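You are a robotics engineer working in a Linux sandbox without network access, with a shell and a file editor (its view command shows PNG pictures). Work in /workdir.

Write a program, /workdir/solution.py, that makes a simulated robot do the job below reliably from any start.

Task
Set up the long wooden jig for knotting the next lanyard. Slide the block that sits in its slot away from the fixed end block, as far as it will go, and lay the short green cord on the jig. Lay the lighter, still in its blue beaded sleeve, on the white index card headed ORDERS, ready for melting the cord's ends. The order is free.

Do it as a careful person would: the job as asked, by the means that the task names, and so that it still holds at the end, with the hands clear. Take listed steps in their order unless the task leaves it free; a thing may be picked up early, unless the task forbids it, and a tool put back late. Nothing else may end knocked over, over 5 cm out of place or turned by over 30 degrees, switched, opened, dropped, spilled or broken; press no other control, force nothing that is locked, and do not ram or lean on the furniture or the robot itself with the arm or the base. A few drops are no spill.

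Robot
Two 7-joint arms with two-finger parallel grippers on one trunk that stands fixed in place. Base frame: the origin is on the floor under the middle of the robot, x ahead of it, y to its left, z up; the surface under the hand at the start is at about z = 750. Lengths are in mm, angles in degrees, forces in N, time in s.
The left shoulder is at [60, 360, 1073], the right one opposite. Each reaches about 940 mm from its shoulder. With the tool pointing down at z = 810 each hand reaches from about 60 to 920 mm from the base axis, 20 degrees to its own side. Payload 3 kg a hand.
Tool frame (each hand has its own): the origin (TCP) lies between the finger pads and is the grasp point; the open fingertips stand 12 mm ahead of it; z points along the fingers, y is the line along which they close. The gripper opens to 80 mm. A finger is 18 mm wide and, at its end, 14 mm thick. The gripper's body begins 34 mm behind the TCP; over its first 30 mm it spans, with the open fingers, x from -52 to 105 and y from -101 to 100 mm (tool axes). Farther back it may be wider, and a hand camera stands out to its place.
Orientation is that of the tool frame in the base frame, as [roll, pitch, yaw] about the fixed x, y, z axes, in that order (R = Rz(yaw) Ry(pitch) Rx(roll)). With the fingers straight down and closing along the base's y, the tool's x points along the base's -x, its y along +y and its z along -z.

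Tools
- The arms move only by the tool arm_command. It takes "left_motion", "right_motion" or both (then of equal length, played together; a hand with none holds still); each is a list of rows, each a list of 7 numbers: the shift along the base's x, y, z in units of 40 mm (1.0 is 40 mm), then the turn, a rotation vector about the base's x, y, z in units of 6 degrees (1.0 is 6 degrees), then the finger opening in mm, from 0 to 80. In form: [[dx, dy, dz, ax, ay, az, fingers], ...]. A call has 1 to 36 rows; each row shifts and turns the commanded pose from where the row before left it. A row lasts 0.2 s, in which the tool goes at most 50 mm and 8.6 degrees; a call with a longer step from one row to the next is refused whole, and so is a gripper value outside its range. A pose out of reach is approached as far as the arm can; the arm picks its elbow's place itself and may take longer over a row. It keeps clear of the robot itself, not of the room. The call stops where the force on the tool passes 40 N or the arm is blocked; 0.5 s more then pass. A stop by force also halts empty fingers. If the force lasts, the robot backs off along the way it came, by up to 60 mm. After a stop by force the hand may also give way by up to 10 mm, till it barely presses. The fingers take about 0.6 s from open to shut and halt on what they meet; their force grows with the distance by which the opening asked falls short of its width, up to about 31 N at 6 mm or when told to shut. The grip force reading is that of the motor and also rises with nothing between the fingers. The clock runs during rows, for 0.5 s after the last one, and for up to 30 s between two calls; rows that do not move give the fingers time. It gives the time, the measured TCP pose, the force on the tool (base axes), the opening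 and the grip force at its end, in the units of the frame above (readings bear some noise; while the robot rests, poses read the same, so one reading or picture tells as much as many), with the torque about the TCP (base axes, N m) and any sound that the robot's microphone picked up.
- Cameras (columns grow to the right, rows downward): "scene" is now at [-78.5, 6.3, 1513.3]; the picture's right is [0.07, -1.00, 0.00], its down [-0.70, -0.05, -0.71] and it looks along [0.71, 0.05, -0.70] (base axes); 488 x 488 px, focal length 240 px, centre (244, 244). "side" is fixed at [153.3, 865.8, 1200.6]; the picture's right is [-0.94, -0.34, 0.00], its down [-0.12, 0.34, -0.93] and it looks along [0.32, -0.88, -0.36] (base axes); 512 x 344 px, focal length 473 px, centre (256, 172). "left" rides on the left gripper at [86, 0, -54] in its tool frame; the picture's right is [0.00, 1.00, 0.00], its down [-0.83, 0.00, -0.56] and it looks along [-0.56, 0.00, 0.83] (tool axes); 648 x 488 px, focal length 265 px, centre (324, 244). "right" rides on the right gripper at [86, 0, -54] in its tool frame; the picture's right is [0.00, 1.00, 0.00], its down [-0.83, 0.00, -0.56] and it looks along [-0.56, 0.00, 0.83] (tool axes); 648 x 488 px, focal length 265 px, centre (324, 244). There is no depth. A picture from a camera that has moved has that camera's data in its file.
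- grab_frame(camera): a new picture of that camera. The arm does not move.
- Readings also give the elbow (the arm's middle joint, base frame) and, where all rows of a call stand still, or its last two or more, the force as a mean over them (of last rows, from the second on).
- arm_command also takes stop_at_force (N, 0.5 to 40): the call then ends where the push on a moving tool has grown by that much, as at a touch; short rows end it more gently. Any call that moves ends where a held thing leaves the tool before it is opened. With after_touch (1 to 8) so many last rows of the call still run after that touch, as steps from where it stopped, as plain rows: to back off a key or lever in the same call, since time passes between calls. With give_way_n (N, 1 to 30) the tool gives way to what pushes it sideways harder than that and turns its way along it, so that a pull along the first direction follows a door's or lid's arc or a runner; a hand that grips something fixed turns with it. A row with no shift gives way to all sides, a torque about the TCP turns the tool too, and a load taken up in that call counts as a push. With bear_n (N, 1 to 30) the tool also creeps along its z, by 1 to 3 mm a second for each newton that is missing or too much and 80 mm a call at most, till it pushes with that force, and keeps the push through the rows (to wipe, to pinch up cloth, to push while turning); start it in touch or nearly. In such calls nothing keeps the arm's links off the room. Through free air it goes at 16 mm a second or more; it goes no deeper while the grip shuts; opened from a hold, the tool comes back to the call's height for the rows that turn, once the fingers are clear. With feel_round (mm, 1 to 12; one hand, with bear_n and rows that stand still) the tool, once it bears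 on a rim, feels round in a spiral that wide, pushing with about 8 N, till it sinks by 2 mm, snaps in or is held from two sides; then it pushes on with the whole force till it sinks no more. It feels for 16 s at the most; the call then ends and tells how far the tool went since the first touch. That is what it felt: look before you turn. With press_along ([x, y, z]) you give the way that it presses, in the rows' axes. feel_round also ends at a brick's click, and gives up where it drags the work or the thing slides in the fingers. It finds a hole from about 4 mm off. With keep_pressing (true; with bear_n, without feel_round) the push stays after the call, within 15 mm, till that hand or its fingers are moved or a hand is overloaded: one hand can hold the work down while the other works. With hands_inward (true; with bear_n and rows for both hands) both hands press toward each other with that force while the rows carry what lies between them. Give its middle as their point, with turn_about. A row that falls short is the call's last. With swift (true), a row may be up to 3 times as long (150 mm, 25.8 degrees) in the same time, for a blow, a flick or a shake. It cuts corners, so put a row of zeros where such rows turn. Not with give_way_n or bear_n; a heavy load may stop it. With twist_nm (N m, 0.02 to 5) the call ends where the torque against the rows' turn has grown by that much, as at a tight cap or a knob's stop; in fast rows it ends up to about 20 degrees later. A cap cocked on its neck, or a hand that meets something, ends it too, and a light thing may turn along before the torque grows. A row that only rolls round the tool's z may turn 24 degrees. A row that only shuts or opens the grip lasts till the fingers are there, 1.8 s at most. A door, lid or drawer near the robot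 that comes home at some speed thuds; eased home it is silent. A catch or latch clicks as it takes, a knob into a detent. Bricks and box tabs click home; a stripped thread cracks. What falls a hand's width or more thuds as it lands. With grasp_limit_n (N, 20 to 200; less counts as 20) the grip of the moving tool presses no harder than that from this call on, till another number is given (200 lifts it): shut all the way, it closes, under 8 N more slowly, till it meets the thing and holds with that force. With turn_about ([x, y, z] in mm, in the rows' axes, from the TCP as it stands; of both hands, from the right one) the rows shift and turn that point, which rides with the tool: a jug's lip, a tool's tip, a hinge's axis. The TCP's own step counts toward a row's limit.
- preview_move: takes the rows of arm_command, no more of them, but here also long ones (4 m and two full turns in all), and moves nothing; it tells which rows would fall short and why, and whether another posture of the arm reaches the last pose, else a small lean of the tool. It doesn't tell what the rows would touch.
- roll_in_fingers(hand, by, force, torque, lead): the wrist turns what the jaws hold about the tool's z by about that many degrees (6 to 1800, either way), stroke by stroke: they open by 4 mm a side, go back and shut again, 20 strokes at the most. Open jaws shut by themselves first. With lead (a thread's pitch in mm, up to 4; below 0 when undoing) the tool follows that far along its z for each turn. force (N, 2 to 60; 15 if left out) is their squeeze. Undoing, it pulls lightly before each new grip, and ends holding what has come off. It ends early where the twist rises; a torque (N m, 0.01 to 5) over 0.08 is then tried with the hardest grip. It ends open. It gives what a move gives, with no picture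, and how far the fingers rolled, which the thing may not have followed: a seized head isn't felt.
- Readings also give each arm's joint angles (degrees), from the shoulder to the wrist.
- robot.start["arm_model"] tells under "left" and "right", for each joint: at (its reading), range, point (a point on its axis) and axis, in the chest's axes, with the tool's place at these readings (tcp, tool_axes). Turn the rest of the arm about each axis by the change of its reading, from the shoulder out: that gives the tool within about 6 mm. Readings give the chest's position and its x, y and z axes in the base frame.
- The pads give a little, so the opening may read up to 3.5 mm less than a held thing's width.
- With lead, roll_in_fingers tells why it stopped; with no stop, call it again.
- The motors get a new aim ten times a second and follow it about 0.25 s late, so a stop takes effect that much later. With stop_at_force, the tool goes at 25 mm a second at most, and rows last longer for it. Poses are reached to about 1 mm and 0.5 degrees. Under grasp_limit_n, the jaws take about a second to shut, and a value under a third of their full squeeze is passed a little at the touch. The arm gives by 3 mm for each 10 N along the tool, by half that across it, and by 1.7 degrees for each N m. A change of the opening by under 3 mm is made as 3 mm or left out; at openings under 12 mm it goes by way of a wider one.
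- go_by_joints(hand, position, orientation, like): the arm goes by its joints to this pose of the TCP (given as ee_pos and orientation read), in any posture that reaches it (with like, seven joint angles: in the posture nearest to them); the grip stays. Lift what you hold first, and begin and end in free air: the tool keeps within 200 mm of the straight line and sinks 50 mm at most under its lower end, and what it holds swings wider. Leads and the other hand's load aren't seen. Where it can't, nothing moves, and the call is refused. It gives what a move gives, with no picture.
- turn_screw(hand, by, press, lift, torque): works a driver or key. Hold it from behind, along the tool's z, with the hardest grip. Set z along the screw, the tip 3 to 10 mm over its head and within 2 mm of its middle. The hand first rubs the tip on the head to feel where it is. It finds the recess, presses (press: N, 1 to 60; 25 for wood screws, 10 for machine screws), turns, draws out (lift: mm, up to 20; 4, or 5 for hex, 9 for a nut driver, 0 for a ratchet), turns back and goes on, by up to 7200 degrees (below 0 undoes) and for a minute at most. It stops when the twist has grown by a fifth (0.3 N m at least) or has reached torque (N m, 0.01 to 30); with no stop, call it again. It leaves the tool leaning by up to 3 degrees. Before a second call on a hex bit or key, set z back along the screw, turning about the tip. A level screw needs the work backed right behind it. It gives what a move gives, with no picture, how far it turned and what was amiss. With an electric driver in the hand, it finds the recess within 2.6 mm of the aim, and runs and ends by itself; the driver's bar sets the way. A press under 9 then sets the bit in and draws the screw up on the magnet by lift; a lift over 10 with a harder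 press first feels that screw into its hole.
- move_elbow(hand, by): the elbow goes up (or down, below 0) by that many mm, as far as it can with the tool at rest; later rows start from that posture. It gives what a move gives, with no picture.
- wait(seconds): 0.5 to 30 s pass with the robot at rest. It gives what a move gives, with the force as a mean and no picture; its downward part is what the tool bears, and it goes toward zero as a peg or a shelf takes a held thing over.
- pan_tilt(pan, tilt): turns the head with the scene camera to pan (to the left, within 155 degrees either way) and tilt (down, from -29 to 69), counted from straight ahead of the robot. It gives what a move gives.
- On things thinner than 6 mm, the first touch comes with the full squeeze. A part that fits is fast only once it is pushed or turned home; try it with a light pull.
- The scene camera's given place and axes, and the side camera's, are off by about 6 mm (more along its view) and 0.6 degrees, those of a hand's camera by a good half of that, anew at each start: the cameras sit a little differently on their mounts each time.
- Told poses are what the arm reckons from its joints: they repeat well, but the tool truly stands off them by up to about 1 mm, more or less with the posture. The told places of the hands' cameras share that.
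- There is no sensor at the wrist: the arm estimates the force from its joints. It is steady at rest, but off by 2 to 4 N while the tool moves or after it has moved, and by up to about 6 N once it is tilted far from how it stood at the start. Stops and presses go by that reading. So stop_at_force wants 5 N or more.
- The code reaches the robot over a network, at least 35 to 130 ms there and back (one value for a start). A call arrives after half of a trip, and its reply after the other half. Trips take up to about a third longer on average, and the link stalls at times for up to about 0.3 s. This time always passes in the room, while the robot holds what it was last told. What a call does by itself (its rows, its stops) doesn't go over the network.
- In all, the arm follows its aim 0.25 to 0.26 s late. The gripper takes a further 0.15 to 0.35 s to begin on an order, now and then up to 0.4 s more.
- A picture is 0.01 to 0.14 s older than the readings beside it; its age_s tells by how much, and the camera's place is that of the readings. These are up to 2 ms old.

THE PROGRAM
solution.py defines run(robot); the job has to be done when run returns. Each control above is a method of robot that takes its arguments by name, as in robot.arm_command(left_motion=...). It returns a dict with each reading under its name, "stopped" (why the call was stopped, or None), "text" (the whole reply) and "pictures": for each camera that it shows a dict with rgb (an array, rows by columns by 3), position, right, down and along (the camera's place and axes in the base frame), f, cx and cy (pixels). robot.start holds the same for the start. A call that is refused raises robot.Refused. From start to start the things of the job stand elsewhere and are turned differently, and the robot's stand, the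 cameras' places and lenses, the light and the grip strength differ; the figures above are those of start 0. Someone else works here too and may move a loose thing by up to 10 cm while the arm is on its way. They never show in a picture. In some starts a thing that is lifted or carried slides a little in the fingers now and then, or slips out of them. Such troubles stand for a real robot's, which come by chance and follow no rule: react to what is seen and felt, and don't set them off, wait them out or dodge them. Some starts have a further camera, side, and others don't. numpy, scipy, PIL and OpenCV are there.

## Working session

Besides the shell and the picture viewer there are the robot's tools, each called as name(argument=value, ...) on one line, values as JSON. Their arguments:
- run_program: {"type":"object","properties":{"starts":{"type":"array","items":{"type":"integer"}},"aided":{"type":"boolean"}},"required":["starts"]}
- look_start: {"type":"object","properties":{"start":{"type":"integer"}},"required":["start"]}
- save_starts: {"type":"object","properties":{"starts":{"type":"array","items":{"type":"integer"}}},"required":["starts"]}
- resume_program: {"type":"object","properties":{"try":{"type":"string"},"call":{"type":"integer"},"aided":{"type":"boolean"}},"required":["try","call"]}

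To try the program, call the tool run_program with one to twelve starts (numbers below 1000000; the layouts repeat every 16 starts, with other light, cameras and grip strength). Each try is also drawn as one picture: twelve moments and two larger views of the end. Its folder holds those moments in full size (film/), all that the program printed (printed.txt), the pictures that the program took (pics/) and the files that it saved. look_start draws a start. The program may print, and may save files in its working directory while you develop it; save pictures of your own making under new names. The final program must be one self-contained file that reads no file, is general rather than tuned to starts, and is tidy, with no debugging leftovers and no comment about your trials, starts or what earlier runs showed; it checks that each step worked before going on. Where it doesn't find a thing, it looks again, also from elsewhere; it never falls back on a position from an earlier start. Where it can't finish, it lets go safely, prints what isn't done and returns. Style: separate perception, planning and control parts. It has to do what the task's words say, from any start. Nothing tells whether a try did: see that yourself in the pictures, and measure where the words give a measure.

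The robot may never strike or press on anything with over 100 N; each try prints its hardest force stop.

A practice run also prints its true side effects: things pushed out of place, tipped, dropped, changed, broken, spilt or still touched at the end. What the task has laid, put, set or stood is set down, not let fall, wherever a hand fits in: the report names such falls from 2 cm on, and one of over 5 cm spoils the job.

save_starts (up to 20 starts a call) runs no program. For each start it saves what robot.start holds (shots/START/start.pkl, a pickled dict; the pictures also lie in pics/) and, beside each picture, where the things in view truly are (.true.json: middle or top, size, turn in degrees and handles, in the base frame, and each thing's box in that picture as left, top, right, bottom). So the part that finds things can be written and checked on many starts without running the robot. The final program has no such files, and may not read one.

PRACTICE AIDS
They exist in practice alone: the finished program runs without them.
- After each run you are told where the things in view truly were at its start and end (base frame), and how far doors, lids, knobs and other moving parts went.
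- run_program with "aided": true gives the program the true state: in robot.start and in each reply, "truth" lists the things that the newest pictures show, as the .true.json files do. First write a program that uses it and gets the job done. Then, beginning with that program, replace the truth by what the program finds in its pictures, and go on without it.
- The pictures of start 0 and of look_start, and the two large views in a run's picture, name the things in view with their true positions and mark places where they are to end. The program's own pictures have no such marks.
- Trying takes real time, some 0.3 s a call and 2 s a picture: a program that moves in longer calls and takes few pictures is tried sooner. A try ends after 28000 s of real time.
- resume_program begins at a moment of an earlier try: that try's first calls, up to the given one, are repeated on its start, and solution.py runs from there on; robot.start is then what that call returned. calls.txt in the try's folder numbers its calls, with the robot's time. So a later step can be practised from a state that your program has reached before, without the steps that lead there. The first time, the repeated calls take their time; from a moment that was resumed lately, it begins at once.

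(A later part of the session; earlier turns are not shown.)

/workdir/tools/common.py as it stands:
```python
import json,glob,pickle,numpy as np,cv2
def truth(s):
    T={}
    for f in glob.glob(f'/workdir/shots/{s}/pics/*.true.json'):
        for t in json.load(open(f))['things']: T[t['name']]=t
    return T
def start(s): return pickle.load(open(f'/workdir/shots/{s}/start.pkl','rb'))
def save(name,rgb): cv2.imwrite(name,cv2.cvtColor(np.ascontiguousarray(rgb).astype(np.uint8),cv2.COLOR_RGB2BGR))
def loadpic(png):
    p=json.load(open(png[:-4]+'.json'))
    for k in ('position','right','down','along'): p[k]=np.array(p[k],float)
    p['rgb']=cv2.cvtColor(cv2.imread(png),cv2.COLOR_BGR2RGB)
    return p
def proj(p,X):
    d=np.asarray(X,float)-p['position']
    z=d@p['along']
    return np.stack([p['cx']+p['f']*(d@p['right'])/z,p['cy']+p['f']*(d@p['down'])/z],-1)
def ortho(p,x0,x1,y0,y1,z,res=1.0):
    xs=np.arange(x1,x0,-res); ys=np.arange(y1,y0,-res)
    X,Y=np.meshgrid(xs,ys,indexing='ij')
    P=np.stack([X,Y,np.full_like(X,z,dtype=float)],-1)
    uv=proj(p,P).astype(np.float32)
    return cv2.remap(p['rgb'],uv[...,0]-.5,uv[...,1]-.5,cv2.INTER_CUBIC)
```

View /tmp/a.png

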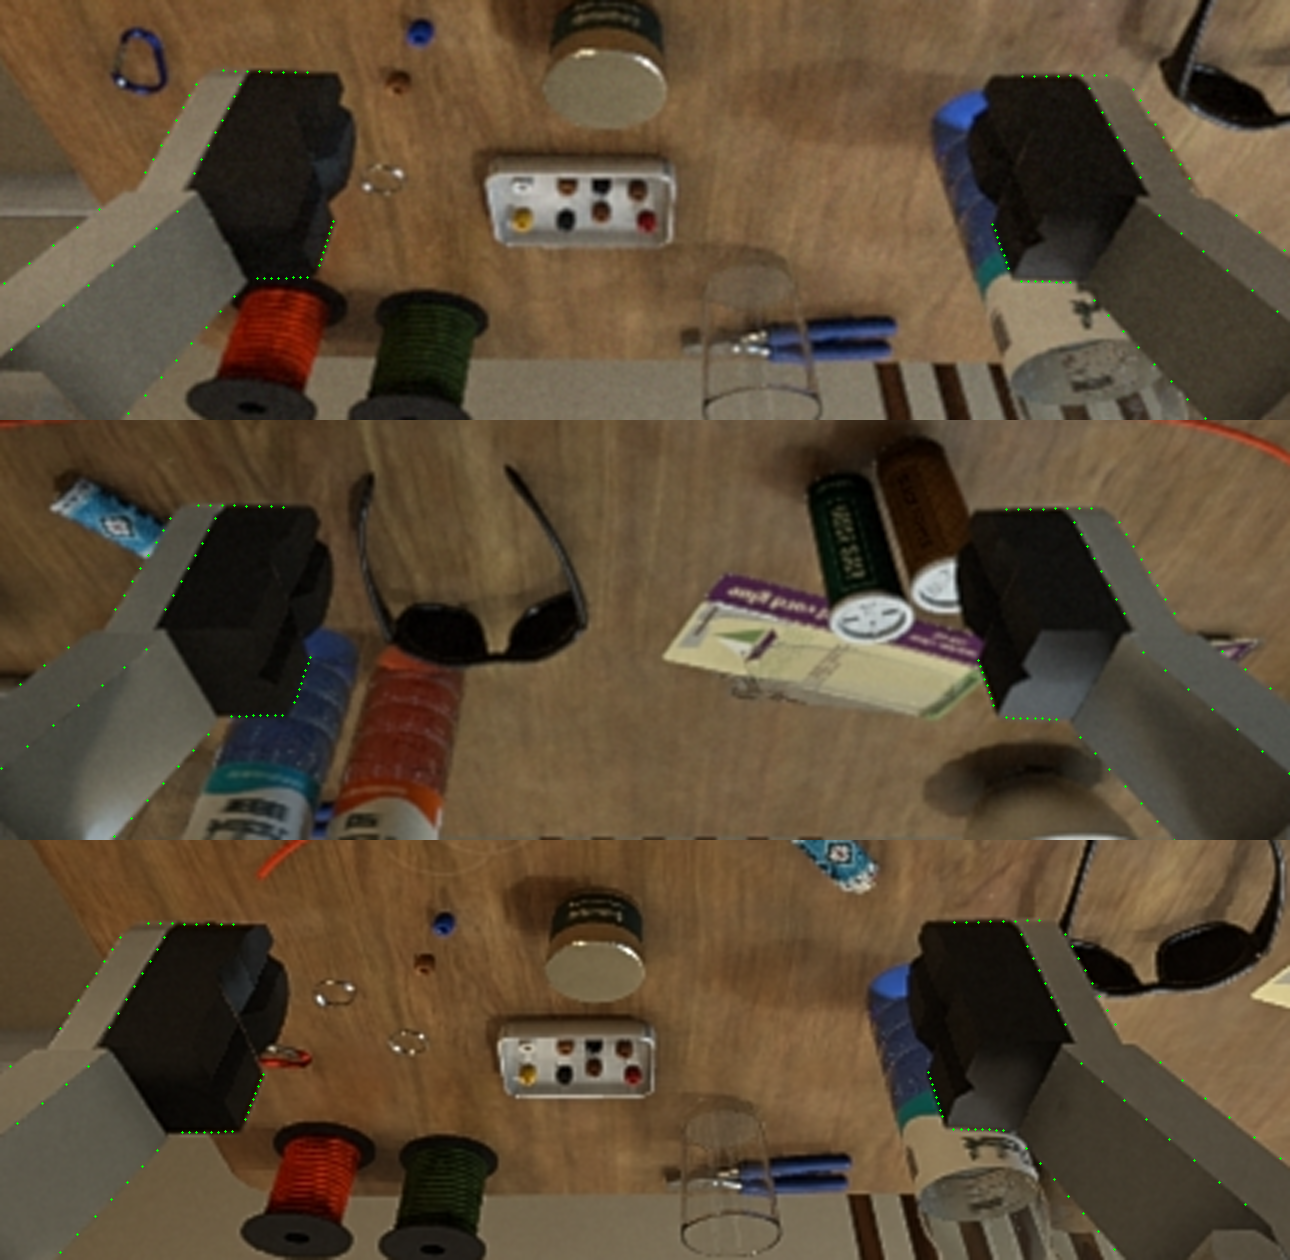

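```bash
mkdir -p /workdir/src; cd /workdir/src; cat > p0_head.py <<'E'
"""Set up the lanyard jig and lay the lighter on the ORDERS card.

One hand holds the jig by its fixed block while the other slides the moving block to its stop.
The green cord is laid along the board, and the lighter is put on the card, by way of a free
place on the table where one arm cannot reach both.  Everything is found in the hand cameras'
pictures, looked at again just before it is touched, and checked once the hand has left.

Lengths are in mm, angles in degrees, forces in N.  Heights called h count from the table top.
"""
from dataclasses import dataclass, replace
from itertools import product

import cv2
import numpy as np
from scipy import ndimage, sparse
from scipy.optimize import least_squares
from scipy.sparse.csgraph import dijkstra
from scipy.spatial.transform import Rotation

# ======================================================================================
# Sizes of the robot and of the things, and plain geometry
# ======================================================================================

TABLE_Z = 750.0
HANDS = ("left", "right")
SIDE = {"left": 1.0, "right": -1.0}
OPEN = 80.0
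FINGERTIP = 12.0
FINGER_HALF_WIDTH = 9.0
CAMERA_AT = np.array([86.8, 0.0, -52.7])
CAMERA_AXES = np.array([[0.0, 1.0, 0.0], [-0.827, 0.0, -0.5622], [-0.5622, 0.0, 0.827]])

# The jig's frame: u runs from the fixed block to the slider, v across (the ruler lies at v < 0).
BOARD = (330.0, 80.0, 16.0)
BLOCK = (30.0, 50.0, 28.0)
BLOCK_TOP = BOARD[2] + BLOCK[2]
PIN_TOP = 60.0
BLOCK_V = 8.0
FIXED_U = -142.0
SLIDER_STOP_U = 114.3
RULER = (-141.5, 141.5, -37.0, -19.5)
TRACK = (-50.0, 157.0, 4.0, 12.0)

CARD = (127.0, 76.0)
SLEEVE = (69.0, 29.0, 16.0)
CORD_LENGTH = 255.0
CORD_RADIUS = 2.0


def heading(yaw):
    """The level unit vector that points along yaw."""
    return np.array([np.cos(np.radians(yaw)), np.sin(np.radians(yaw)), 0.0])


def bearing(vector):
    return float(np.degrees(np.arctan2(vector[1], vector[0])))


def wrap(angle, period=360.0):
    return (angle + period / 2) % period - period / 2


def up(dz):
    return np.array([0.0, 0.0, dz])


def box(x, y, z):
    """An axis-parallel box as its low and its high corner."""
    return np.sort(np.array([x, y, z], float), axis=1).T


def box_points(corners, step):
    """A grid that fills a box."""
    axes = [np.linspace(a, b, int(np.ceil((b - a) / step)) + 1) for a, b in corners.T]
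    return np.stack(np.meshgrid(*axes, indexing="ij"), -1).reshape(-1, 3)


def finger_boxes(opening):
    """Both fingers in the tool frame."""
    half = opening / 2
    return [box((-w, w), (side * (half + inner), side * (half + outer)), z) for side in (1, -1)
            for w, inner, outer, z in ((9, 0, 15, (-5, FINGERTIP)), (10, 4, 22, (-14, -5)),
                                       (11, 4, 28, (-34, -14)))]


def body_boxes():
    """The gripper's body, its camera and the wrist in the tool frame."""
    return [box((-22, 22), (-101, 101), (-50, -34)), box((-52, 34), (-101, 101), (-105, -50)),
            box((66, 107), (-20, 20), (-80, -34)), box((34, 80), (-8, 8), (-105, -60)),
            box((-55, 55), (-55, 55), (-210, -105))]


@dataclass(frozen=True)
class Spot:
    """Where a thing lies on the table and how it is turned."""
    x: float
    y: float
    yaw: float

    @property
    def axes(self):
        return np.array([heading(self.yaw), heading(self.yaw + 90), up(1)])

    @property
    def origin(self):
        return np.array([self.x, self.y, TABLE_Z])

    def to_world(self, local):
        return self.origin + np.asarray(local, float) @ self.axes

    def to_local(self, world):
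        return (np.asarray(world, float) - self.origin) @ self.axes.T

    def shift_to(self, other, reach):
        """How far apart the two spots are for points up to reach from the middle."""
        turn = np.radians(abs(wrap(other.yaw - self.yaw, 180)))
        return float(np.linalg.norm(other.origin - self.origin) + turn * reach)


@dataclass(frozen=True)
class Jig(Spot):
    slider_u: float = 0.0

    def boxes(self, pins=False):
        """The board and the blocks in the jig's frame."""
        parts = [box((-BOARD[0] / 2, BOARD[0] / 2), (-BOARD[1] / 2, BOARD[1] / 2), (0, BOARD[2]))]
        for u in (FIXED_U, self.slider_u):
            parts.append(box((u - BLOCK[0] / 2, u + BLOCK[0] / 2),
                             (BLOCK_V - BLOCK[1] / 2, BLOCK_V + BLOCK[1] / 2), (BOARD[2], BLOCK_TOP)))
            if pins:
                parts.append(box((u - 4, u + 4), (BLOCK_V - 4, BLOCK_V + 4), (BLOCK_TOP, PIN_TOP)))
        return parts

    def distance(self, points):
        """How far world points are from the jig; 0 inside it."""
        local = self.to_local(points)
        return np.min([np.linalg.norm(local - np.clip(local, *part), axis=-1)
                       for part in self.boxes(pins=True)], axis=0)


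@dataclass(frozen=True)
class Cord:
    """The cord's centre line, evenly sampled."""
    points: np.ndarray

    @property
    def stations(self):
        return np.r_[0.0, np.cumsum(np.linalg.norm(np.diff(self.points[:, :2], axis=0), axis=1))]

    @property
    def length(self):
        return float(self.stations[-1])

    def at(self, offset):
        """The point that lies offset along the cord from its middle."""
        return np.array([np.interp(self.length / 2 + offset, self.stations, c) for c in self.points.T])

    def yaw_at(self, offset):
        return bearing(self.at(offset + 15) - self.at(offset - 15))


E
cat > p1_perception.py <<'E'
# ======================================================================================
# Perception
# ======================================================================================

WOOD_CHROMA = np.array([0.27, 0.0, -0.34])  # log colour of the table top in neutral light
FINGER_EDGES = np.array([  # edges of one finger that its own camera sees; y counts from the pad
    [[9, 0.7, 10.2], [9, 14.0, 10.3]], [[9, 9.5, 10.2], [9, 9.6, -4.6]],
    [[9, 14.6, 10.2], [9, 14.8, -4.6]], [[-9, 0.5, -4.6], [-9, 8.0, -4.6]],
    [[9, 15.9, -4.9], [9, 27.1, -21.4]], [[-9, 8.0, -4.8], [-9, 15.8, -19.9]],
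    [[-9, 0.5, 3.0], [-9, 0.5, -4.0]], [[9, 8.1, -5.0], [9, 19.1, -21.6]]])


def lookup(image, pixels):
    """Bilinear samples of an image; zero outside it."""
    flat = np.clip(pixels.reshape(-1, 2) - 0.5, -1e4, 1e4).astype(np.float32)
    grid = np.concatenate([flat, np.zeros((-len(flat) % 512, 2), np.float32)]).reshape(-1, 512, 2)
    values = cv2.remap(image, grid, None, cv2.INTER_LINEAR).reshape(-1, *image.shape[2:])
    return values[:len(flat)].reshape(*pixels.shape[:-1], *image.shape[2:])


class View:
    """A picture with its camera's place, in log colours that are balanced on the table's wood."""

    def __init__(self, picture, mount=np.zeros(6), hidden=()):
        """mount: the camera's shift and turn from its told place; hidden: hulls of robot parts."""
        told = np.array([picture["right"], picture["down"], picture["along"]], float)
        self.origin = np.asarray(picture["position"], float) + mount[:3] @ told
        self.axes = Rotation.from_rotvec(-mount[3:], degrees=True).as_matrix() @ told
        self.focal = float(picture["f"])
        self.centre = np.array([picture["cx"], picture["cy"]], float)
        self.colour = np.log(np.asarray(picture["rgb"], np.float32) + 8)
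        self.open = self._open_pixels(hidden)
        self.colour -= (self._wood_colour() - WOOD_CHROMA).astype(np.float32)
        self._gradients = {}

    def _open_pixels(self, hidden):
        mask = np.ones(self.colour.shape[:2], np.uint8)
        for points in hidden:
            ahead = points[(points - self.origin) @ self.axes[2] > 10]
            if len(ahead) > 2:
                cv2.fillConvexPoly(mask, cv2.convexHull(self.project(ahead).astype(np.int32)), 0)
        return cv2.erode(mask, np.ones((7, 7), np.uint8), borderValue=0).astype(np.float32)

    def _wood_colour(self):
        colours = self.colour[::4, ::4][self.open[::4, ::4] > 0]
        light = colours[colours[:, 0] >= np.median(colours[:, 0]) - 0.3]
        warmth = light[:, 0] - light[:, 2]
        return np.median(light[warmth >= np.percentile(warmth, 30)], axis=0)

    def project(self, points):
        local = (points - self.origin) @ self.axes.T
        return self.centre + self.focal * local[..., :2] / np.maximum(local[..., 2:], 1e-2)

    def sees(self, points):
        return lookup(self.open, self.project(points)) > 0.99

    def along_rays(self, points, h):
        """Where the lines of sight through the points meet the level h."""
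        rays = points - self.origin
        return self.origin + rays * (TABLE_Z + h - self.origin[2]) / rays[..., 2:]

    def normals(self, points, tangents):
        along = self.project(points + 0.1 * tangents) - self.project(points)
        along /= np.linalg.norm(along, axis=-1, keepdims=True) + 1e-9
        return np.stack([-along[..., 1], along[..., 0]], -1)

    def edge(self, pixels, normals, blur):
        """How much faster brightness and warmth change across the normals than along the edge."""
        if blur not in self._gradients:
            bands = np.dstack([self.colour.mean(2), 1.5 * (self.colour[..., 2] - self.colour[..., 0])])
            dy, dx = np.gradient(cv2.GaussianBlur(bands, (0, 0), blur), axis=(0, 1))
            self._gradients[blur] = np.dstack([dx, dy]) * np.float32(np.hypot(blur, 1.0))
        g = lookup(self._gradients[blur], pixels)
        nx, ny = normals[..., :1], normals[..., 1:]
        across = np.linalg.norm(g[..., :2] * nx + g[..., 2:] * ny, axis=-1)
        along = np.linalg.norm(g[..., :2] * ny - g[..., 2:] * nx, axis=-1)
        return np.maximum(across - along, 0.0)

    def evidence(self, points, tangents, blur):
        """From 0 to 1: how clearly the picture has an edge at each point of a model."""
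        return np.tanh(self.edge(self.project(points), self.normals(points, tangents), blur) / 0.08)

    def nearest_edges(self, points, tangents, reach):
        """The best edge within reach (pixels) across each point: pixels, normals and weights."""
        pixels, normals = self.project(points), self.normals(points, tangents)
        steps = np.arange(-reach, reach + 0.1, 0.25)
        strength = self.edge(pixels[:, None] + steps[:, None] * normals[:, None], normals[:, None], 1.0)
        best = (np.sqrt(strength) * np.exp(-0.3 * (steps / reach) ** 2)).argmax(1)
        weights = np.tanh(strength.max(1) / 0.1) * (best > 0) * (best < len(steps) - 1)
        return pixels + steps[best, None] * normals, normals, weights


class Plan:
    """A view redrawn as seen from straight above, true to scale at the level h."""

    def __init__(self, view, h, pitch):
        height = view.origin[2] - TABLE_Z - h
        span = min(2.0 * height + 60, 520.0)
        middle = view.origin + heading(bearing(-view.axes[1] * [-1, -1, 0])) * 0.45 * span
        self.h, self.pitch = h, pitch
        self.corner = middle[:2] - span
        self.size = int(2 * span / pitch)
        pixels = view.project(self.to_world(np.indices((self.size, self.size)).T))
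        self.colour = lookup(view.colour, pixels)
        self.seen = lookup(view.open, pixels) > 0.99

    def to_world(self, cells):
        """World points of cells, which are given as (column, row)."""
        flat = self.corner + np.asarray(cells, float) * self.pitch
        return np.concatenate([flat, np.full_like(flat[..., :1], TABLE_Z + self.h)], -1)


def sample_edges(edges, step):
    """Points and unit tangents along straight edges, leaving out their very ends."""
    points, tangents = [], []
    for a, b in np.asarray(edges, float):
        length = np.linalg.norm(b - a)
        count = max(int(length / step), 3)
        points.append(a + np.outer((np.arange(count) + 0.7) / (count + 0.4), b - a))
        tangents.append(np.tile((b - a) / length, (count, 1)))
    return np.concatenate(points), np.concatenate(tangents)


def rectangle(u0, u1, v0, v1, h):
    corners = [(u0, v0, h), (u1, v0, h), (u1, v1, h), (u0, v1, h)]
    return [(corners[i], corners[(i + 1) % 4]) for i in range(4)]


def centred_rectangle(size, h):
    return rectangle(-size[0] / 2, size[0] / 2, -size[1] / 2, size[1] / 2, h)


def hand_hulls(position, axes, opening):
    """World points of each convex part of a hand, for masking it out of pictures."""
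    narrow_body = box((-14, 14), (-101, 101), (-50, -34))
    parts = finger_boxes(opening) + [narrow_body] + body_boxes()[1:]
    return [position + box_points(part, 25) @ axes.T for part in parts]


def calibrate_mount(shots):
    """A hand camera's true place on its mount, from its own fingers in (picture, opening) pairs."""
    level = dict(position=np.zeros(3), right=[1, 0, 0], down=[0, 1, 0], along=[0, 0, 1])
    edge_points, edge_tangents = sample_edges(FINGER_EDGES, 1.2)
    seen = []
    for picture, opening in shots:
        points = edge_points + [0, opening / 2, 0]
        points = (np.r_[points, points * [1, -1, 1]] - CAMERA_AT) @ CAMERA_AXES.T
        tangents = np.r_[edge_tangents, edge_tangents * [1, -1, 1]] @ CAMERA_AXES.T
        seen.append((View({**picture, **level}), points, tangents))

    def moved(points, mount):
        return Rotation.from_rotvec(-mount[3:], degrees=True).apply(points - mount[:3])

    shifts = np.array(list(product(np.arange(-9, 9.1), np.arange(-9, 9.1), np.arange(-18, 18.1, 2))))
    scores = sum(view.evidence(points[::2] - shifts[:, None], tangents[::2], 2.0).mean(1)
                 for view, points, tangents in seen)
    mount = np.r_[shifts[scores.argmax()], 0.0, 0.0, 0.0]
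    for reach in (4, 3, 2):
        found = [view.nearest_edges(moved(points, mount), tangents, reach) for view, points, tangents in seen]

        def misfit(trial):
            across = [w * ((view.project(moved(points, trial)) - q) * n).sum(1)
                      for (view, points, _), (q, n, w) in zip(seen, found)]
            return np.concatenate([*across, trial[3:] * [8.0, 5.0, 3.0]])

        mount = least_squares(misfit, mount, loss="soft_l1", f_scale=0.5).x
    return mount


# ---- Fitting outlines ----------------------------------------------------------------

def in_sight(view, spot, points, boxes):
    """Which points of a thing are hidden neither by the robot nor by the thing's own boxes."""
    visible = view.sees(spot.to_world(points))
    rays = spot.to_local(view.origin) - points
    rays[np.abs(rays) < 1e-6] = 1e-6
    for low, high in boxes:
        a, b = (low + 0.3 - points) / rays, (high - 0.3 - points) / rays
        enter, leave = np.minimum(a, b).max(1), np.maximum(a, b).min(1)
        visible &= (enter > leave) | (leave < 0)
    return visible


def fit_outline(views, spot, outline, boxes, reaches):
    """Shift and turn a spot till the outline that rides on it lies on the pictures' edges."""
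    points, tangents = outline
    for reach in reaches:
        found = []
        for view in views:
            keep = in_sight(view, spot, points, boxes)
            if keep.sum() >= 10:
                edges = view.nearest_edges(spot.to_world(points[keep]), tangents[keep] @ spot.axes, reach)
                found.append((view, points[keep], *edges))
        if not found:
            break

        def misfit(step):
            trial = Spot(spot.x + step[0], spot.y + step[1], spot.yaw + step[2])
            across = [w * ((view.project(trial.to_world(p)) - q) * n).sum(1) for view, p, q, n, w in found]
            return np.concatenate([*across, 0.05 * step])

        step = least_squares(misfit, np.zeros(3), loss="cauchy", f_scale=reach / 3, max_nfev=12).x
        spot = replace(spot, x=spot.x + step[0], y=spot.y + step[1], yaw=spot.yaw + step[2])
    return spot


def outline_evidence(views, spot, outline, boxes, blur=1.5):
    """The edge evidence at each point of an outline in each view; NaN where it is out of sight."""
    points, tangents = outline
    return np.array([np.where(in_sight(view, spot, points, boxes),
                              view.evidence(spot.to_world(points), tangents @ spot.axes, blur), np.nan)
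                     for view in views])


def white_rectangles(view, size, h, turn_step, count):
    """The likeliest spots for a white rectangle of that size at the level h."""
    plan = Plan(view, h, 2.5)
    white = np.where(plan.seen, cv2.GaussianBlur(plan.colour.min(2), (0, 0), 0.7), np.nan).astype(np.float32)
    long, wide = (int(round(s / plan.pitch / 2)) for s in size)
    middle = (plan.size - 1) / 2
    found = []
    for yaw in np.arange(0, 180, turn_step):
        matrix = cv2.getRotationMatrix2D((middle, middle), float(yaw), 1.0)
        turned = cv2.warpAffine(white, matrix, white.shape, borderValue=np.nan)
        sides = []
        for axis, gap, kernel in ((0, wide, (2 * long, 1)), (1, long, (1, 2 * wide))):
            rise = np.nan_to_num(np.clip((np.roll(turned, -2, axis) - np.roll(turned, 2, axis)) / 0.35, -1, 1))
            rise = cv2.blur(rise, kernel)
            sides.append((np.roll(rise, gap, axis), -np.roll(rise, -gap, axis)))
        score = 2 * size[0] * np.minimum(*sides[0]) + size[1] * (sides[1][0] + sides[1][1])
        _, best, _, cell = cv2.minMaxLoc(score)
        place = plan.to_world(cv2.invertAffineTransform(matrix) @ [*cell, 1.0])
        found.append((best / (2 * sum(size[:2])), Spot(place[0], place[1], float(yaw))))
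    spots = []
    for score, spot in sorted(found, key=lambda item: -item[0]):
        if score > 0.15 and all(spot.shift_to(other, size[0] / 2) > 30 for other in spots):
            spots.append(spot)
    return spots[:count]


# ---- The jig -------------------------------------------------------------------------

def block_edges(u):
    u0, u1 = u - BLOCK[0] / 2, u + BLOCK[0] / 2
    v0, v1 = BLOCK_V - BLOCK[1] / 2, BLOCK_V + BLOCK[1] / 2
    uprights = [((a, b, BOARD[2]), (a, b, BLOCK_TOP)) for a in (u0, u1) for b in (v0, v1)]
    return rectangle(u0, u1, v0, v1, BLOCK_TOP) + rectangle(u0, u1, v0, v1, BOARD[2]) + uprights


JIG_OUTLINE = sample_edges(centred_rectangle(BOARD, BOARD[2]) + rectangle(*RULER, BOARD[2])
                           + rectangle(*TRACK, BOARD[2]) + block_edges(FIXED_U), 4.0)
SLIDER_OUTLINE = sample_edges(block_edges(0.0), 3.0)


def whole_jig_outline(jig):
    return (np.r_[JIG_OUTLINE[0], SLIDER_OUTLINE[0] + [jig.slider_u, 0, 0]],
            np.r_[JIG_OUTLINE[1], SLIDER_OUTLINE[1]])


def edge_gain(views, spot, outline, boxes, blur=1.5):
    """Edges that are there count for a model, and edges that are missing count against it."""
    return float(np.nansum(outline_evidence(views, spot, outline, boxes, blur) - 0.4))


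def fit_slider(views, jig):
    def gain(u):
        trial = replace(jig, slider_u=float(u))
        return edge_gain(views, trial, whole_jig_outline(trial), trial.boxes())

    rough = max(np.arange(TRACK[0], TRACK[1] - 14, 2.0), key=gain)
    return replace(jig, slider_u=float(max(rough + np.arange(-1.5, 1.6, 0.5), key=gain)))


def jigs_along_ruler(views, ruler):
    """Both ways in which a jig may lie under a white strip, each at its best place along it."""
    ruler = fit_outline(views, ruler, sample_edges(rectangle(-140, 140, -9, 9, BOARD[2])[::2], 4.0), [], (6, 3))
    across_only = np.abs(JIG_OUTLINE[1][:, 0]) < 0.5
    ends = (JIG_OUTLINE[0][across_only], JIG_OUTLINE[1][across_only])
    for yaw in (ruler.yaw, ruler.yaw + 180):
        line = Spot(ruler.x, ruler.y, yaw)
        trials = [Jig(*line.to_world([u, -np.mean(RULER[2:]), 0])[:2], yaw) for u in np.arange(-130, 131, 2.0)]
        yield max(trials, key=lambda jig: edge_gain(views, jig, ends, jig.boxes()[:2], 2.0))


def settle_jig(views, jig):
    """Fit the jig from a rough place. Gives it with its gain, or None if the edges do not bear it out."""
    jig = fit_slider(views, fit_outline(views, jig, JIG_OUTLINE, jig.boxes()[:2], (6, 3)))
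    outline = whole_jig_outline(jig)
    jig = fit_outline(views, jig, outline, jig.boxes(), (2.5, 2))
    evidence = outline_evidence(views, jig, outline, jig.boxes())
    seen = ~np.isnan(evidence)
    across = np.abs(outline[1][:, 0]) < 0.5
    if seen.any(0).mean() < 0.35 or seen[:, across].sum() < 25:
        return None
    if evidence[seen].mean() < 0.55 or np.nanmean(evidence[:, across]) < 0.45:
        return None
    return float(np.nansum(evidence - 0.4)), jig


def find_jig(views, last=None):
    fits = [settle_jig(views, last)] if last else []
    if not any(fit and last.shift_to(fit[1], BOARD[0] / 2) < 6 for fit in fits):
        size = (RULER[1] - RULER[0], RULER[3] - RULER[2])
        for view in views:
            for ruler in white_rectangles(view, size, BOARD[2], 2.5, 2):
                fits += [settle_jig(views, jig) for jig in jigs_along_ruler(views, ruler)]
    fits = [fit for fit in fits if fit]
    return max(fits, key=lambda fit: fit[0])[1] if fits else None


# ---- The card ------------------------------------------------------------------------

CARD_OUTLINE = sample_edges(centred_rectangle(CARD, 1.0), 3.0)


def is_written_paper(view, spot):
    """Whether the card's face at that spot is mostly white, with a dark heading."""
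    face = spot.to_world(box_points(box((-58, 58), (-33, 33), (1, 1)), 1.0))
    colours = lookup(view.colour, view.project(face[view.sees(face)]))
    if len(colours) < 0.4 * len(face):
        return False
    paper = np.median(colours, axis=0)
    written = np.mean(colours.mean(1) < paper.mean() - 0.25)
    return bool(np.ptp(paper) < 0.4 and paper.min() > 0.15 and written > 0.015)


def find_card(view):
    fits = []
    for spot in white_rectangles(view, CARD, 1.0, 5.0, 3):
        spot = fit_outline([view], spot, CARD_OUTLINE, [], (8, 4, 2))
        evidence = outline_evidence([view], spot, CARD_OUTLINE, [])[0]
        seen = ~np.isnan(evidence)
        if seen.mean() > 0.6 and evidence[seen].mean() > 0.65 and is_written_paper(view, spot):
            fits.append((np.nansum(evidence), spot))
    return max(fits, key=lambda fit: fit[0])[1] if fits else None


# ---- The lighter ---------------------------------------------------------------------

def fit_sleeve(plan, strange, cell):
    """The sleeve-sized rectangle near a cell that best parts strange colours from those round it."""
    long, wide = (int(round(s / plan.pitch)) for s in SLEEVE[:2])
    size = 2 * long + 1
    best = (-np.inf, None)
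    for yaw in np.arange(0, 180, 3.0):
        matrix = cv2.getRotationMatrix2D((float(cell[0]), float(cell[1])), yaw, 1.0)
        matrix[:, 2] += long - np.asarray(cell)
        patch = cv2.warpAffine(strange, matrix, (size, size))
        inner, outer = (cv2.boxFilter(patch, -1, (long + m, wide + m), normalize=False) for m in (0, 12))
        score = inner / (long * wide) - (outer - inner) / ((long + 12) * (wide + 12) - long * wide)
        _, value, _, at = cv2.minMaxLoc(score[long - 10:long + 11, long - 14:long + 15])
        if value > best[0]:
            place = plan.to_world(cv2.invertAffineTransform(matrix) @ [at[0] + long - 14, at[1] + long - 10, 1])
            best = (value, Spot(place[0], place[1], float(yaw)))
    return best


def find_lighter(view):
    """The beaded sleeve: a patch of turquoise of the right size that stands free of other colour."""
    plan = Plan(view, 0.62 * SLEEVE[2], 1.0)
    red, green, blue = np.moveaxis(cv2.GaussianBlur(plan.colour, (0, 0), 0.8), 2, 0)
    turquoise = plan.seen & (green - red > 0.25) & (blue - red > 0.4) & (np.abs(blue - green - 0.15) < 0.3)
    patches = cv2.morphologyEx(turquoise.astype(np.uint8), cv2.MORPH_CLOSE, np.ones((13, 13), np.uint8))
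    count, labels, stats, middles = cv2.connectedComponentsWithStats(patches)
    fits = []
    for label in range(1, count):
        if not 400 < stats[label, cv2.CC_STAT_AREA] < 2400:
            continue
        cells = np.argwhere(labels == label)[:, ::-1].astype(np.float32)
        if min(cv2.minAreaRect(cells)[1]) < 14:
            continue
        col, row = middles[label].astype(int)
        near = np.s_[max(row - 45, 0):row + 46, max(col - 45, 0):col + 46]
        chroma = blue - red
        ground = np.median(chroma[near][plan.seen[near] & (patches[near] == 0)])
        strange = np.clip((chroma - ground - 0.1) / 0.3, 0, 1) * plan.seen
        score, spot = fit_sleeve(plan, np.maximum(strange, labels == label).astype(np.float32), middles[label])
        rim = spot.to_world(sample_edges(centred_rectangle(SLEEVE, plan.h), 4.0)[0])
        if score > 0.55 and view.sees(rim).all():
            fits.append((score, spot))
    return max(fits, key=lambda fit: fit[0])[1] if fits else None


# ---- The cord ------------------------------------------------------------------------

def centre_line(cells, weights):
    """Order the cells of a thin, bent patch along it and average them in short pieces."""
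    index = np.full(cells.max(0) + 3, -1)
    index[cells[:, 0], cells[:, 1]] = np.arange(len(cells))
    graph = sparse.csr_matrix((len(cells), len(cells)))
    for step in ((1, 0), (0, 1), (1, 1), (1, -1), (2, 1), (1, 2), (2, -1), (1, -2)):
        other = index[cells[:, 0] + step[0], cells[:, 1] + step[1]]
        linked = np.flatnonzero(other >= 0)
        graph += sparse.csr_matrix((np.full(len(linked), np.hypot(*step)), (linked, other[linked])), graph.shape)
    end = dijkstra(graph, directed=False, indices=0).argmax()
    station = dijkstra(graph, directed=False, indices=end)
    piece = (station / 4).astype(int)
    mass = np.bincount(piece, weights)
    sums = np.column_stack([np.bincount(piece, weights * c) for c in cells.T])
    return sums[mass > 0] / mass[mass > 0, None]


def rest_on_jig(view, points, jig):
    """Move points along their lines of sight onto the first thing that would bear the cord."""
    placed = view.along_rays(points, CORD_RADIUS)
    if jig:
        raised = view.along_rays(points, BOARD[2] + CORD_RADIUS)
        on_board = (np.abs(jig.to_local(raised)[:, :2]) < np.array(BOARD[:2]) / 2).all(1)
        placed[on_board] = raised[on_board]
    return placed


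def find_cord(view, jig):
    """The longest thin, dark, green line in the view; it may be only a part of the cord."""
    plan = Plan(view, BOARD[2] / 2, 1.0)
    red, green, blue = np.moveaxis(cv2.GaussianBlur(plan.colour, (0, 0), 0.8), 2, 0)
    disc = cv2.getStructuringElement(cv2.MORPH_ELLIPSE, (13, 13))
    dark = cv2.morphologyEx(red, cv2.MORPH_BLACKHAT, disc)
    greener = cv2.morphologyEx(np.minimum(green - red, green - blue + 0.1), cv2.MORPH_TOPHAT, disc)
    thread = plan.seen & (dark > 0.15) & (greener > 0.1) & (green - red > -0.12) & (green - blue > -0.1)
    bridged = cv2.dilate(thread.astype(np.uint8), np.ones((5, 5), np.uint8))
    count, labels, stats, _ = cv2.connectedComponentsWithStats(bridged)
    cords = []
    for label in np.flatnonzero(stats[1:, cv2.CC_STAT_AREA] > 400) + 1:
        cells = np.argwhere(labels == label)
        at = tuple(cells.T)
        weights = thread[at] * np.minimum(greener[at], 0.4) ** 2
        line = centre_line(cells, weights)
        if len(line) < 15 or thread[at].sum() > 8 * 4 * len(line):
            continue
        tint = [np.average(band[at], weights=weights) for band in (green - red, green - blue)]
        if tint[0] > 0.0 and tint[1] > 0.15:
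            line[1:-1] = ndimage.uniform_filter1d(line, 3, axis=0)[1:-1]
            cords.append(Cord(rest_on_jig(view, plan.to_world(line[:, ::-1]), jig)))
    cords = [cord for cord in cords if cord.length < 1.2 * CORD_LENGTH]
    return max(cords, key=lambda cord: cord.length, default=None)


E
cd /workdir/tools; cat > evalp.py <<'E'
import sys,time,glob,pickle,re
from common import *
from scipy.spatial.transform import Rotation as Rot
exec(open('/workdir/src/p0_head.py').read()+open('/workdir/src/p1_perception.py').read())
def hulls(st):
    return [x for h in HANDS for x in hand_hulls(np.array(st[h+'_ee_pos']),Rot.from_euler('xyz',st[h+'_orientation'],degrees=True).as_matrix(),st[h+'_grip_width'])]
def layout(s):
    T={}
    for k in range(s%16,52,16):
        for f in glob.glob(f'/workdir/shots/{k}/pics/*.true.json'):
            for t in json.load(open(f))['things']:
                if t['name']=='paracord offcut' and t['centre'][1]>400: continue
                T[t['name']]=t
    if 'beaded sleeve' not in T:
        c=T['paracord offcut']['centre']; T['beaded sleeve']=dict(centre=[c[0]+193,c[1]-100,758],yaw=130)
    return T
def dataset(kind):
    if 's' in kind:
        for s in list(range(16))+list(range(32,52)):
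            d=start(s)
            for h in HANDS:
                m=calibrate_mount([(d['pictures'][h],d[h+'_grip_width'])])
                yield f's{s}{h[0]}',View(d['pictures'][h],m,hulls(d)),layout(s)
    if 'r' in kind:
        for f in sorted(glob.glob('/workdir/runs/006_*/log.pkl')):
            s=int(re.search(r'start(\d+)',f)[1]); L=pickle.load(open(f,'rb'))
            M={h:calibrate_mount([(e['pic'],e['st'][h+'_grip_width']) for e in L if e['hand']==h][:2]) for h in HANDS}
            for i,e in enumerate(L): yield f'r{s}.{i}',View(e['pic'],M[e['hand']],hulls(e['st'])),layout(s)
if __name__=='__main__':
    what=sys.argv[2]; out=[]
    for n,v,T in dataset(sys.argv[1]):
        t=time.time(); s=n
        j=T['bracelet jig']; tj=Jig(*j['centre'][:2],j['yaw'],12.7)
        if 'j' in what:
            vis=v.sees(tj.to_world(JIG_OUTLINE[0])).mean(); f=find_jig([v])
            s+=f' | jig vis {vis:.2f} '+(f'{tj.to_local(f.origin)[:2].round(1)} {wrap(f.yaw-tj.yaw):.1f} s{f.slider_u}' if f else '-')
        if 'c' in what:
            c=T['index card']; tc=Spot(*c['centre'][:2],c['yaw']); vis=v.sees(tc.to_world(CARD_OUTLINE[0])).mean(); f=find_card(v)
            s+=f' | card {vis:.2f} '+(f'{(f.origin-tc.origin)[:2].round(1)} {wrap(f.yaw-tc.yaw,180):.1f}' if f else '-')
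        if 'l' in what:
            c=T['beaded sleeve']; tc=Spot(*c['centre'][:2],c['yaw']-90); vis=v.sees(tc.to_world(sample_edges(centred_rectangle(SLEEVE,10),4)[0])).mean(); f=find_lighter(v)
            s+=f' | lig {vis:.2f} d{np.linalg.norm(v.origin-tc.origin):.0f} '+(f'{tc.to_local(f.origin)[:2].round(1)} {wrap(f.yaw-tc.yaw,180):.0f}' if f else '-')
        if 'o' in what:
            c=T['paracord offcut']; a,b=np.array(c['corners'][0]),np.array(c['corners'][1]); mid=np.array(c['centre'])+[-7,0,0]
            vis=v.sees(np.r_[np.linspace(a,mid,20),np.linspace(mid,b,20)]).mean(); f=find_cord(v,tj)
            s+=f' | cord {vis:.2f} '+(f'L{f.length:.0f} {(f.at(0)-mid)[:2].round(0)}' if f else '-')
        print(s,f'{time.time()-t:.1f}s',flush=True)
E
python3 evalp.py r jclo > /tmp/e.txt 2>&1; head -42 /tmp/e.txt
```

```text
numpy/_core/fromnumeric.py:3860: RuntimeWarning: Mean of empty slice.
  return _methods._mean(a, axis=axis, dtype=dtype,
numpy/_core/_methods.py:144: RuntimeWarning: invalid value encountered in divide
  ret = ret.dtype.type(ret / rcount)
Traceback (most recent call last):
  File "/workdir/tools/evalp.py", line 31, in <module>
    for n,v,T in dataset(sys.argv[1]):
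                 ~~~~~~~^^^^^^^^^^^^^
  File "/workdir/tools/evalp.py", line 28, in dataset
    for i,e in enumerate(L): yield f'r{s}.{i}',View(e['pic'],M[e['hand']],hulls(e['st'])),layout(s)
                                               ~~~~^^^^^^^^^^^^^^^^^^^^^^^^^^^^^^^^^^^^^^
  File "<string>", line 194, in __init__
  File "<string>", line 209, in _wood_colour
IndexError: index -1 is out of bounds for axis 0 with size 0
```

```bash
cd /workdir; ls; ls tools src runs shots; cat src/p0_head.py
```

```text
pics
runs
shots
solution.py
src
start0
tools
runs:
002_start8
003_start8
004_start11
004_start5
005_start11
005_start5
006_start16
006_start18
006_start19
006_start23
006_start25
006_start29
006_start30
006_start31

shots:
0
1
10
11
12
13
14
15
2
3
32
33
34
35
36
37
38
39
4
40
41
42
43
44
45
46
47
48
49
5
50
51
6
7
8
9

src:
p0_head.py
p1_perception.py

tools:
common.py
evalp.py
fingerfit.py
lib0.py
meas.py
mont.py
"""Set up the lanyard jig and lay the lighter on the ORDERS card.

One hand holds the jig by its fixed block while the other slides the moving block to its stop.
The green cord is laid along the board, and the lighter is put on the card, by way of a free
place on the table where one arm cannot reach both.  Everything is found in the hand cameras'
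pictures, looked at again just before it is touched, and checked once the hand has left.

Lengths are in mm, angles in degrees, forces in N.  Heights called h count from the table top.
"""
from dataclasses import dataclass, replace
from itertools import product

import cv2
import numpy as np
from scipy import ndimage, sparse
from scipy.optimize import least_squares
from scipy.sparse.csgraph import dijkstra
from scipy.spatial.transform import Rotation

# ======================================================================================
# Sizes of the robot and of the things, and plain geometry
# ======================================================================================

TABLE_Z = 750.0
HANDS = ("left", "right")
SIDE = {"left": 1.0, "right": -1.0}
OPEN = 80.0
FINGERTIP = 12.0
FINGER_HALF_WIDTH = 9.0
CAMERA_AT = np.array([86.8, 0.0, -52.7])
CAMERA_AXES = np.array([[0.0, 1.0, 0.0], [-0.827, 0.0, -0.5622], [-0.5622, 0.0, 0.827]])

# The jig's frame: u runs from the fixed block to the slider, v across (the ruler lies at v < 0).
BOARD = (330.0, 80.0, 16.0)
BLOCK = (30.0, 50.0, 28.0)
BLOCK_TOP = BOARD[2] + BLOCK[2]
PIN_TOP = 60.0
BLOCK_V = 8.0
FIXED_U = -142.0
SLIDER_STOP_U = 114.3
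RULER = (-141.5, 141.5, -37.0, -19.5)
TRACK = (-50.0, 157.0, 4.0, 12.0)

CARD = (127.0, 76.0)
SLEEVE = (69.0, 29.0, 16.0)
CORD_LENGTH = 255.0
CORD_RADIUS = 2.0


def heading(yaw):
    """The level unit vector that points along yaw."""
    return np.array([np.cos(np.radians(yaw)), np.sin(np.radians(yaw)), 0.0])


def bearing(vector):
    return float(np.degrees(np.arctan2(vector[1], vector[0])))


def wrap(angle, period=360.0):
    return (angle + period / 2) % period - period / 2


def up(dz):
    return np.array([0.0, 0.0, dz])


def box(x, y, z):
    """An axis-parallel box as its low and its high corner."""
    return np.sort(np.array([x, y, z], float), axis=1).T


def box_points(corners, step):
    """A grid that fills a box."""
    axes = [np.linspace(a, b, int(np.ceil((b - a) / step)) + 1) for a, b in corners.T]
    return np.stack(np.meshgrid(*axes, indexing="ij"), -1).reshape(-1, 3)


def finger_boxes(opening):
    """Both fingers in the tool frame."""
    half = opening / 2
    return [box((-w, w), (side * (half + inner), side * (half + outer)), z) for side in (1, -1)
            for w, inner, outer, z in ((9, 0, 15, (-5, FINGERTIP)), (10, 4, 22, (-14, -5)),
                                       (11, 4, 28, (-34, -14)))]


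def body_boxes():
    """The gripper's body, its camera and the wrist in the tool frame."""
    return [box((-22, 22), (-101, 101), (-50, -34)), box((-52, 34), (-101, 101), (-105, -50)),
            box((66, 107), (-20, 20), (-80, -34)), box((34, 80), (-8, 8), (-105, -60)),
            box((-55, 55), (-55, 55), (-210, -105))]


@dataclass(frozen=True)
class Spot:
    """Where a thing lies on the table and how it is turned."""
    x: float
    y: float
    yaw: float

    @property
    def axes(self):
        return np.array([heading(self.yaw), heading(self.yaw + 90), up(1)])

    @property
    def origin(self):
        return np.array([self.x, self.y, TABLE_Z])

    def to_world(self, local):
        return self.origin + np.asarray(local, float) @ self.axes

    def to_local(self, world):
        return (np.asarray(world, float) - self.origin) @ self.axes.T

    def shift_to(self, other, reach):
        """How far apart the two spots are for points up to reach from the middle."""
        turn = np.radians(abs(wrap(other.yaw - self.yaw, 180)))
        return float(np.linalg.norm(other.origin - self.origin) + turn * reach)


@dataclass(frozen=True)
class Jig(Spot):
    slider_u: float = 0.0

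    def boxes(self, pins=False):
        """The board and the blocks in the jig's frame."""
        parts = [box((-BOARD[0] / 2, BOARD[0] / 2), (-BOARD[1] / 2, BOARD[1] / 2), (0, BOARD[2]))]
        for u in (FIXED_U, self.slider_u):
            parts.append(box((u - BLOCK[0] / 2, u + BLOCK[0] / 2),
                             (BLOCK_V - BLOCK[1] / 2, BLOCK_V + BLOCK[1] / 2), (BOARD[2], BLOCK_TOP)))
            if pins:
                parts.append(box((u - 4, u + 4), (BLOCK_V - 4, BLOCK_V + 4), (BLOCK_TOP, PIN_TOP)))
        return parts

    def distance(self, points):
        """How far world points are from the jig; 0 inside it."""
        local = self.to_local(points)
        return np.min([np.linalg.norm(local - np.clip(local, *part), axis=-1)
                       for part in self.boxes(pins=True)], axis=0)


@dataclass(frozen=True)
class Cord:
    """The cord's centre line, evenly sampled."""
    points: np.ndarray

    @property
    def stations(self):
        return np.r_[0.0, np.cumsum(np.linalg.norm(np.diff(self.points[:, :2], axis=0), axis=1))]

    @property
    def length(self):
        return float(self.stations[-1])

    def at(self, offset):
        """The point that lies offset along the cord from its middle."""
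        return np.array([np.interp(self.length / 2 + offset, self.stations, c) for c in self.points.T])

    def yaw_at(self, offset):
        return bearing(self.at(offset + 15) - self.at(offset - 15))
```

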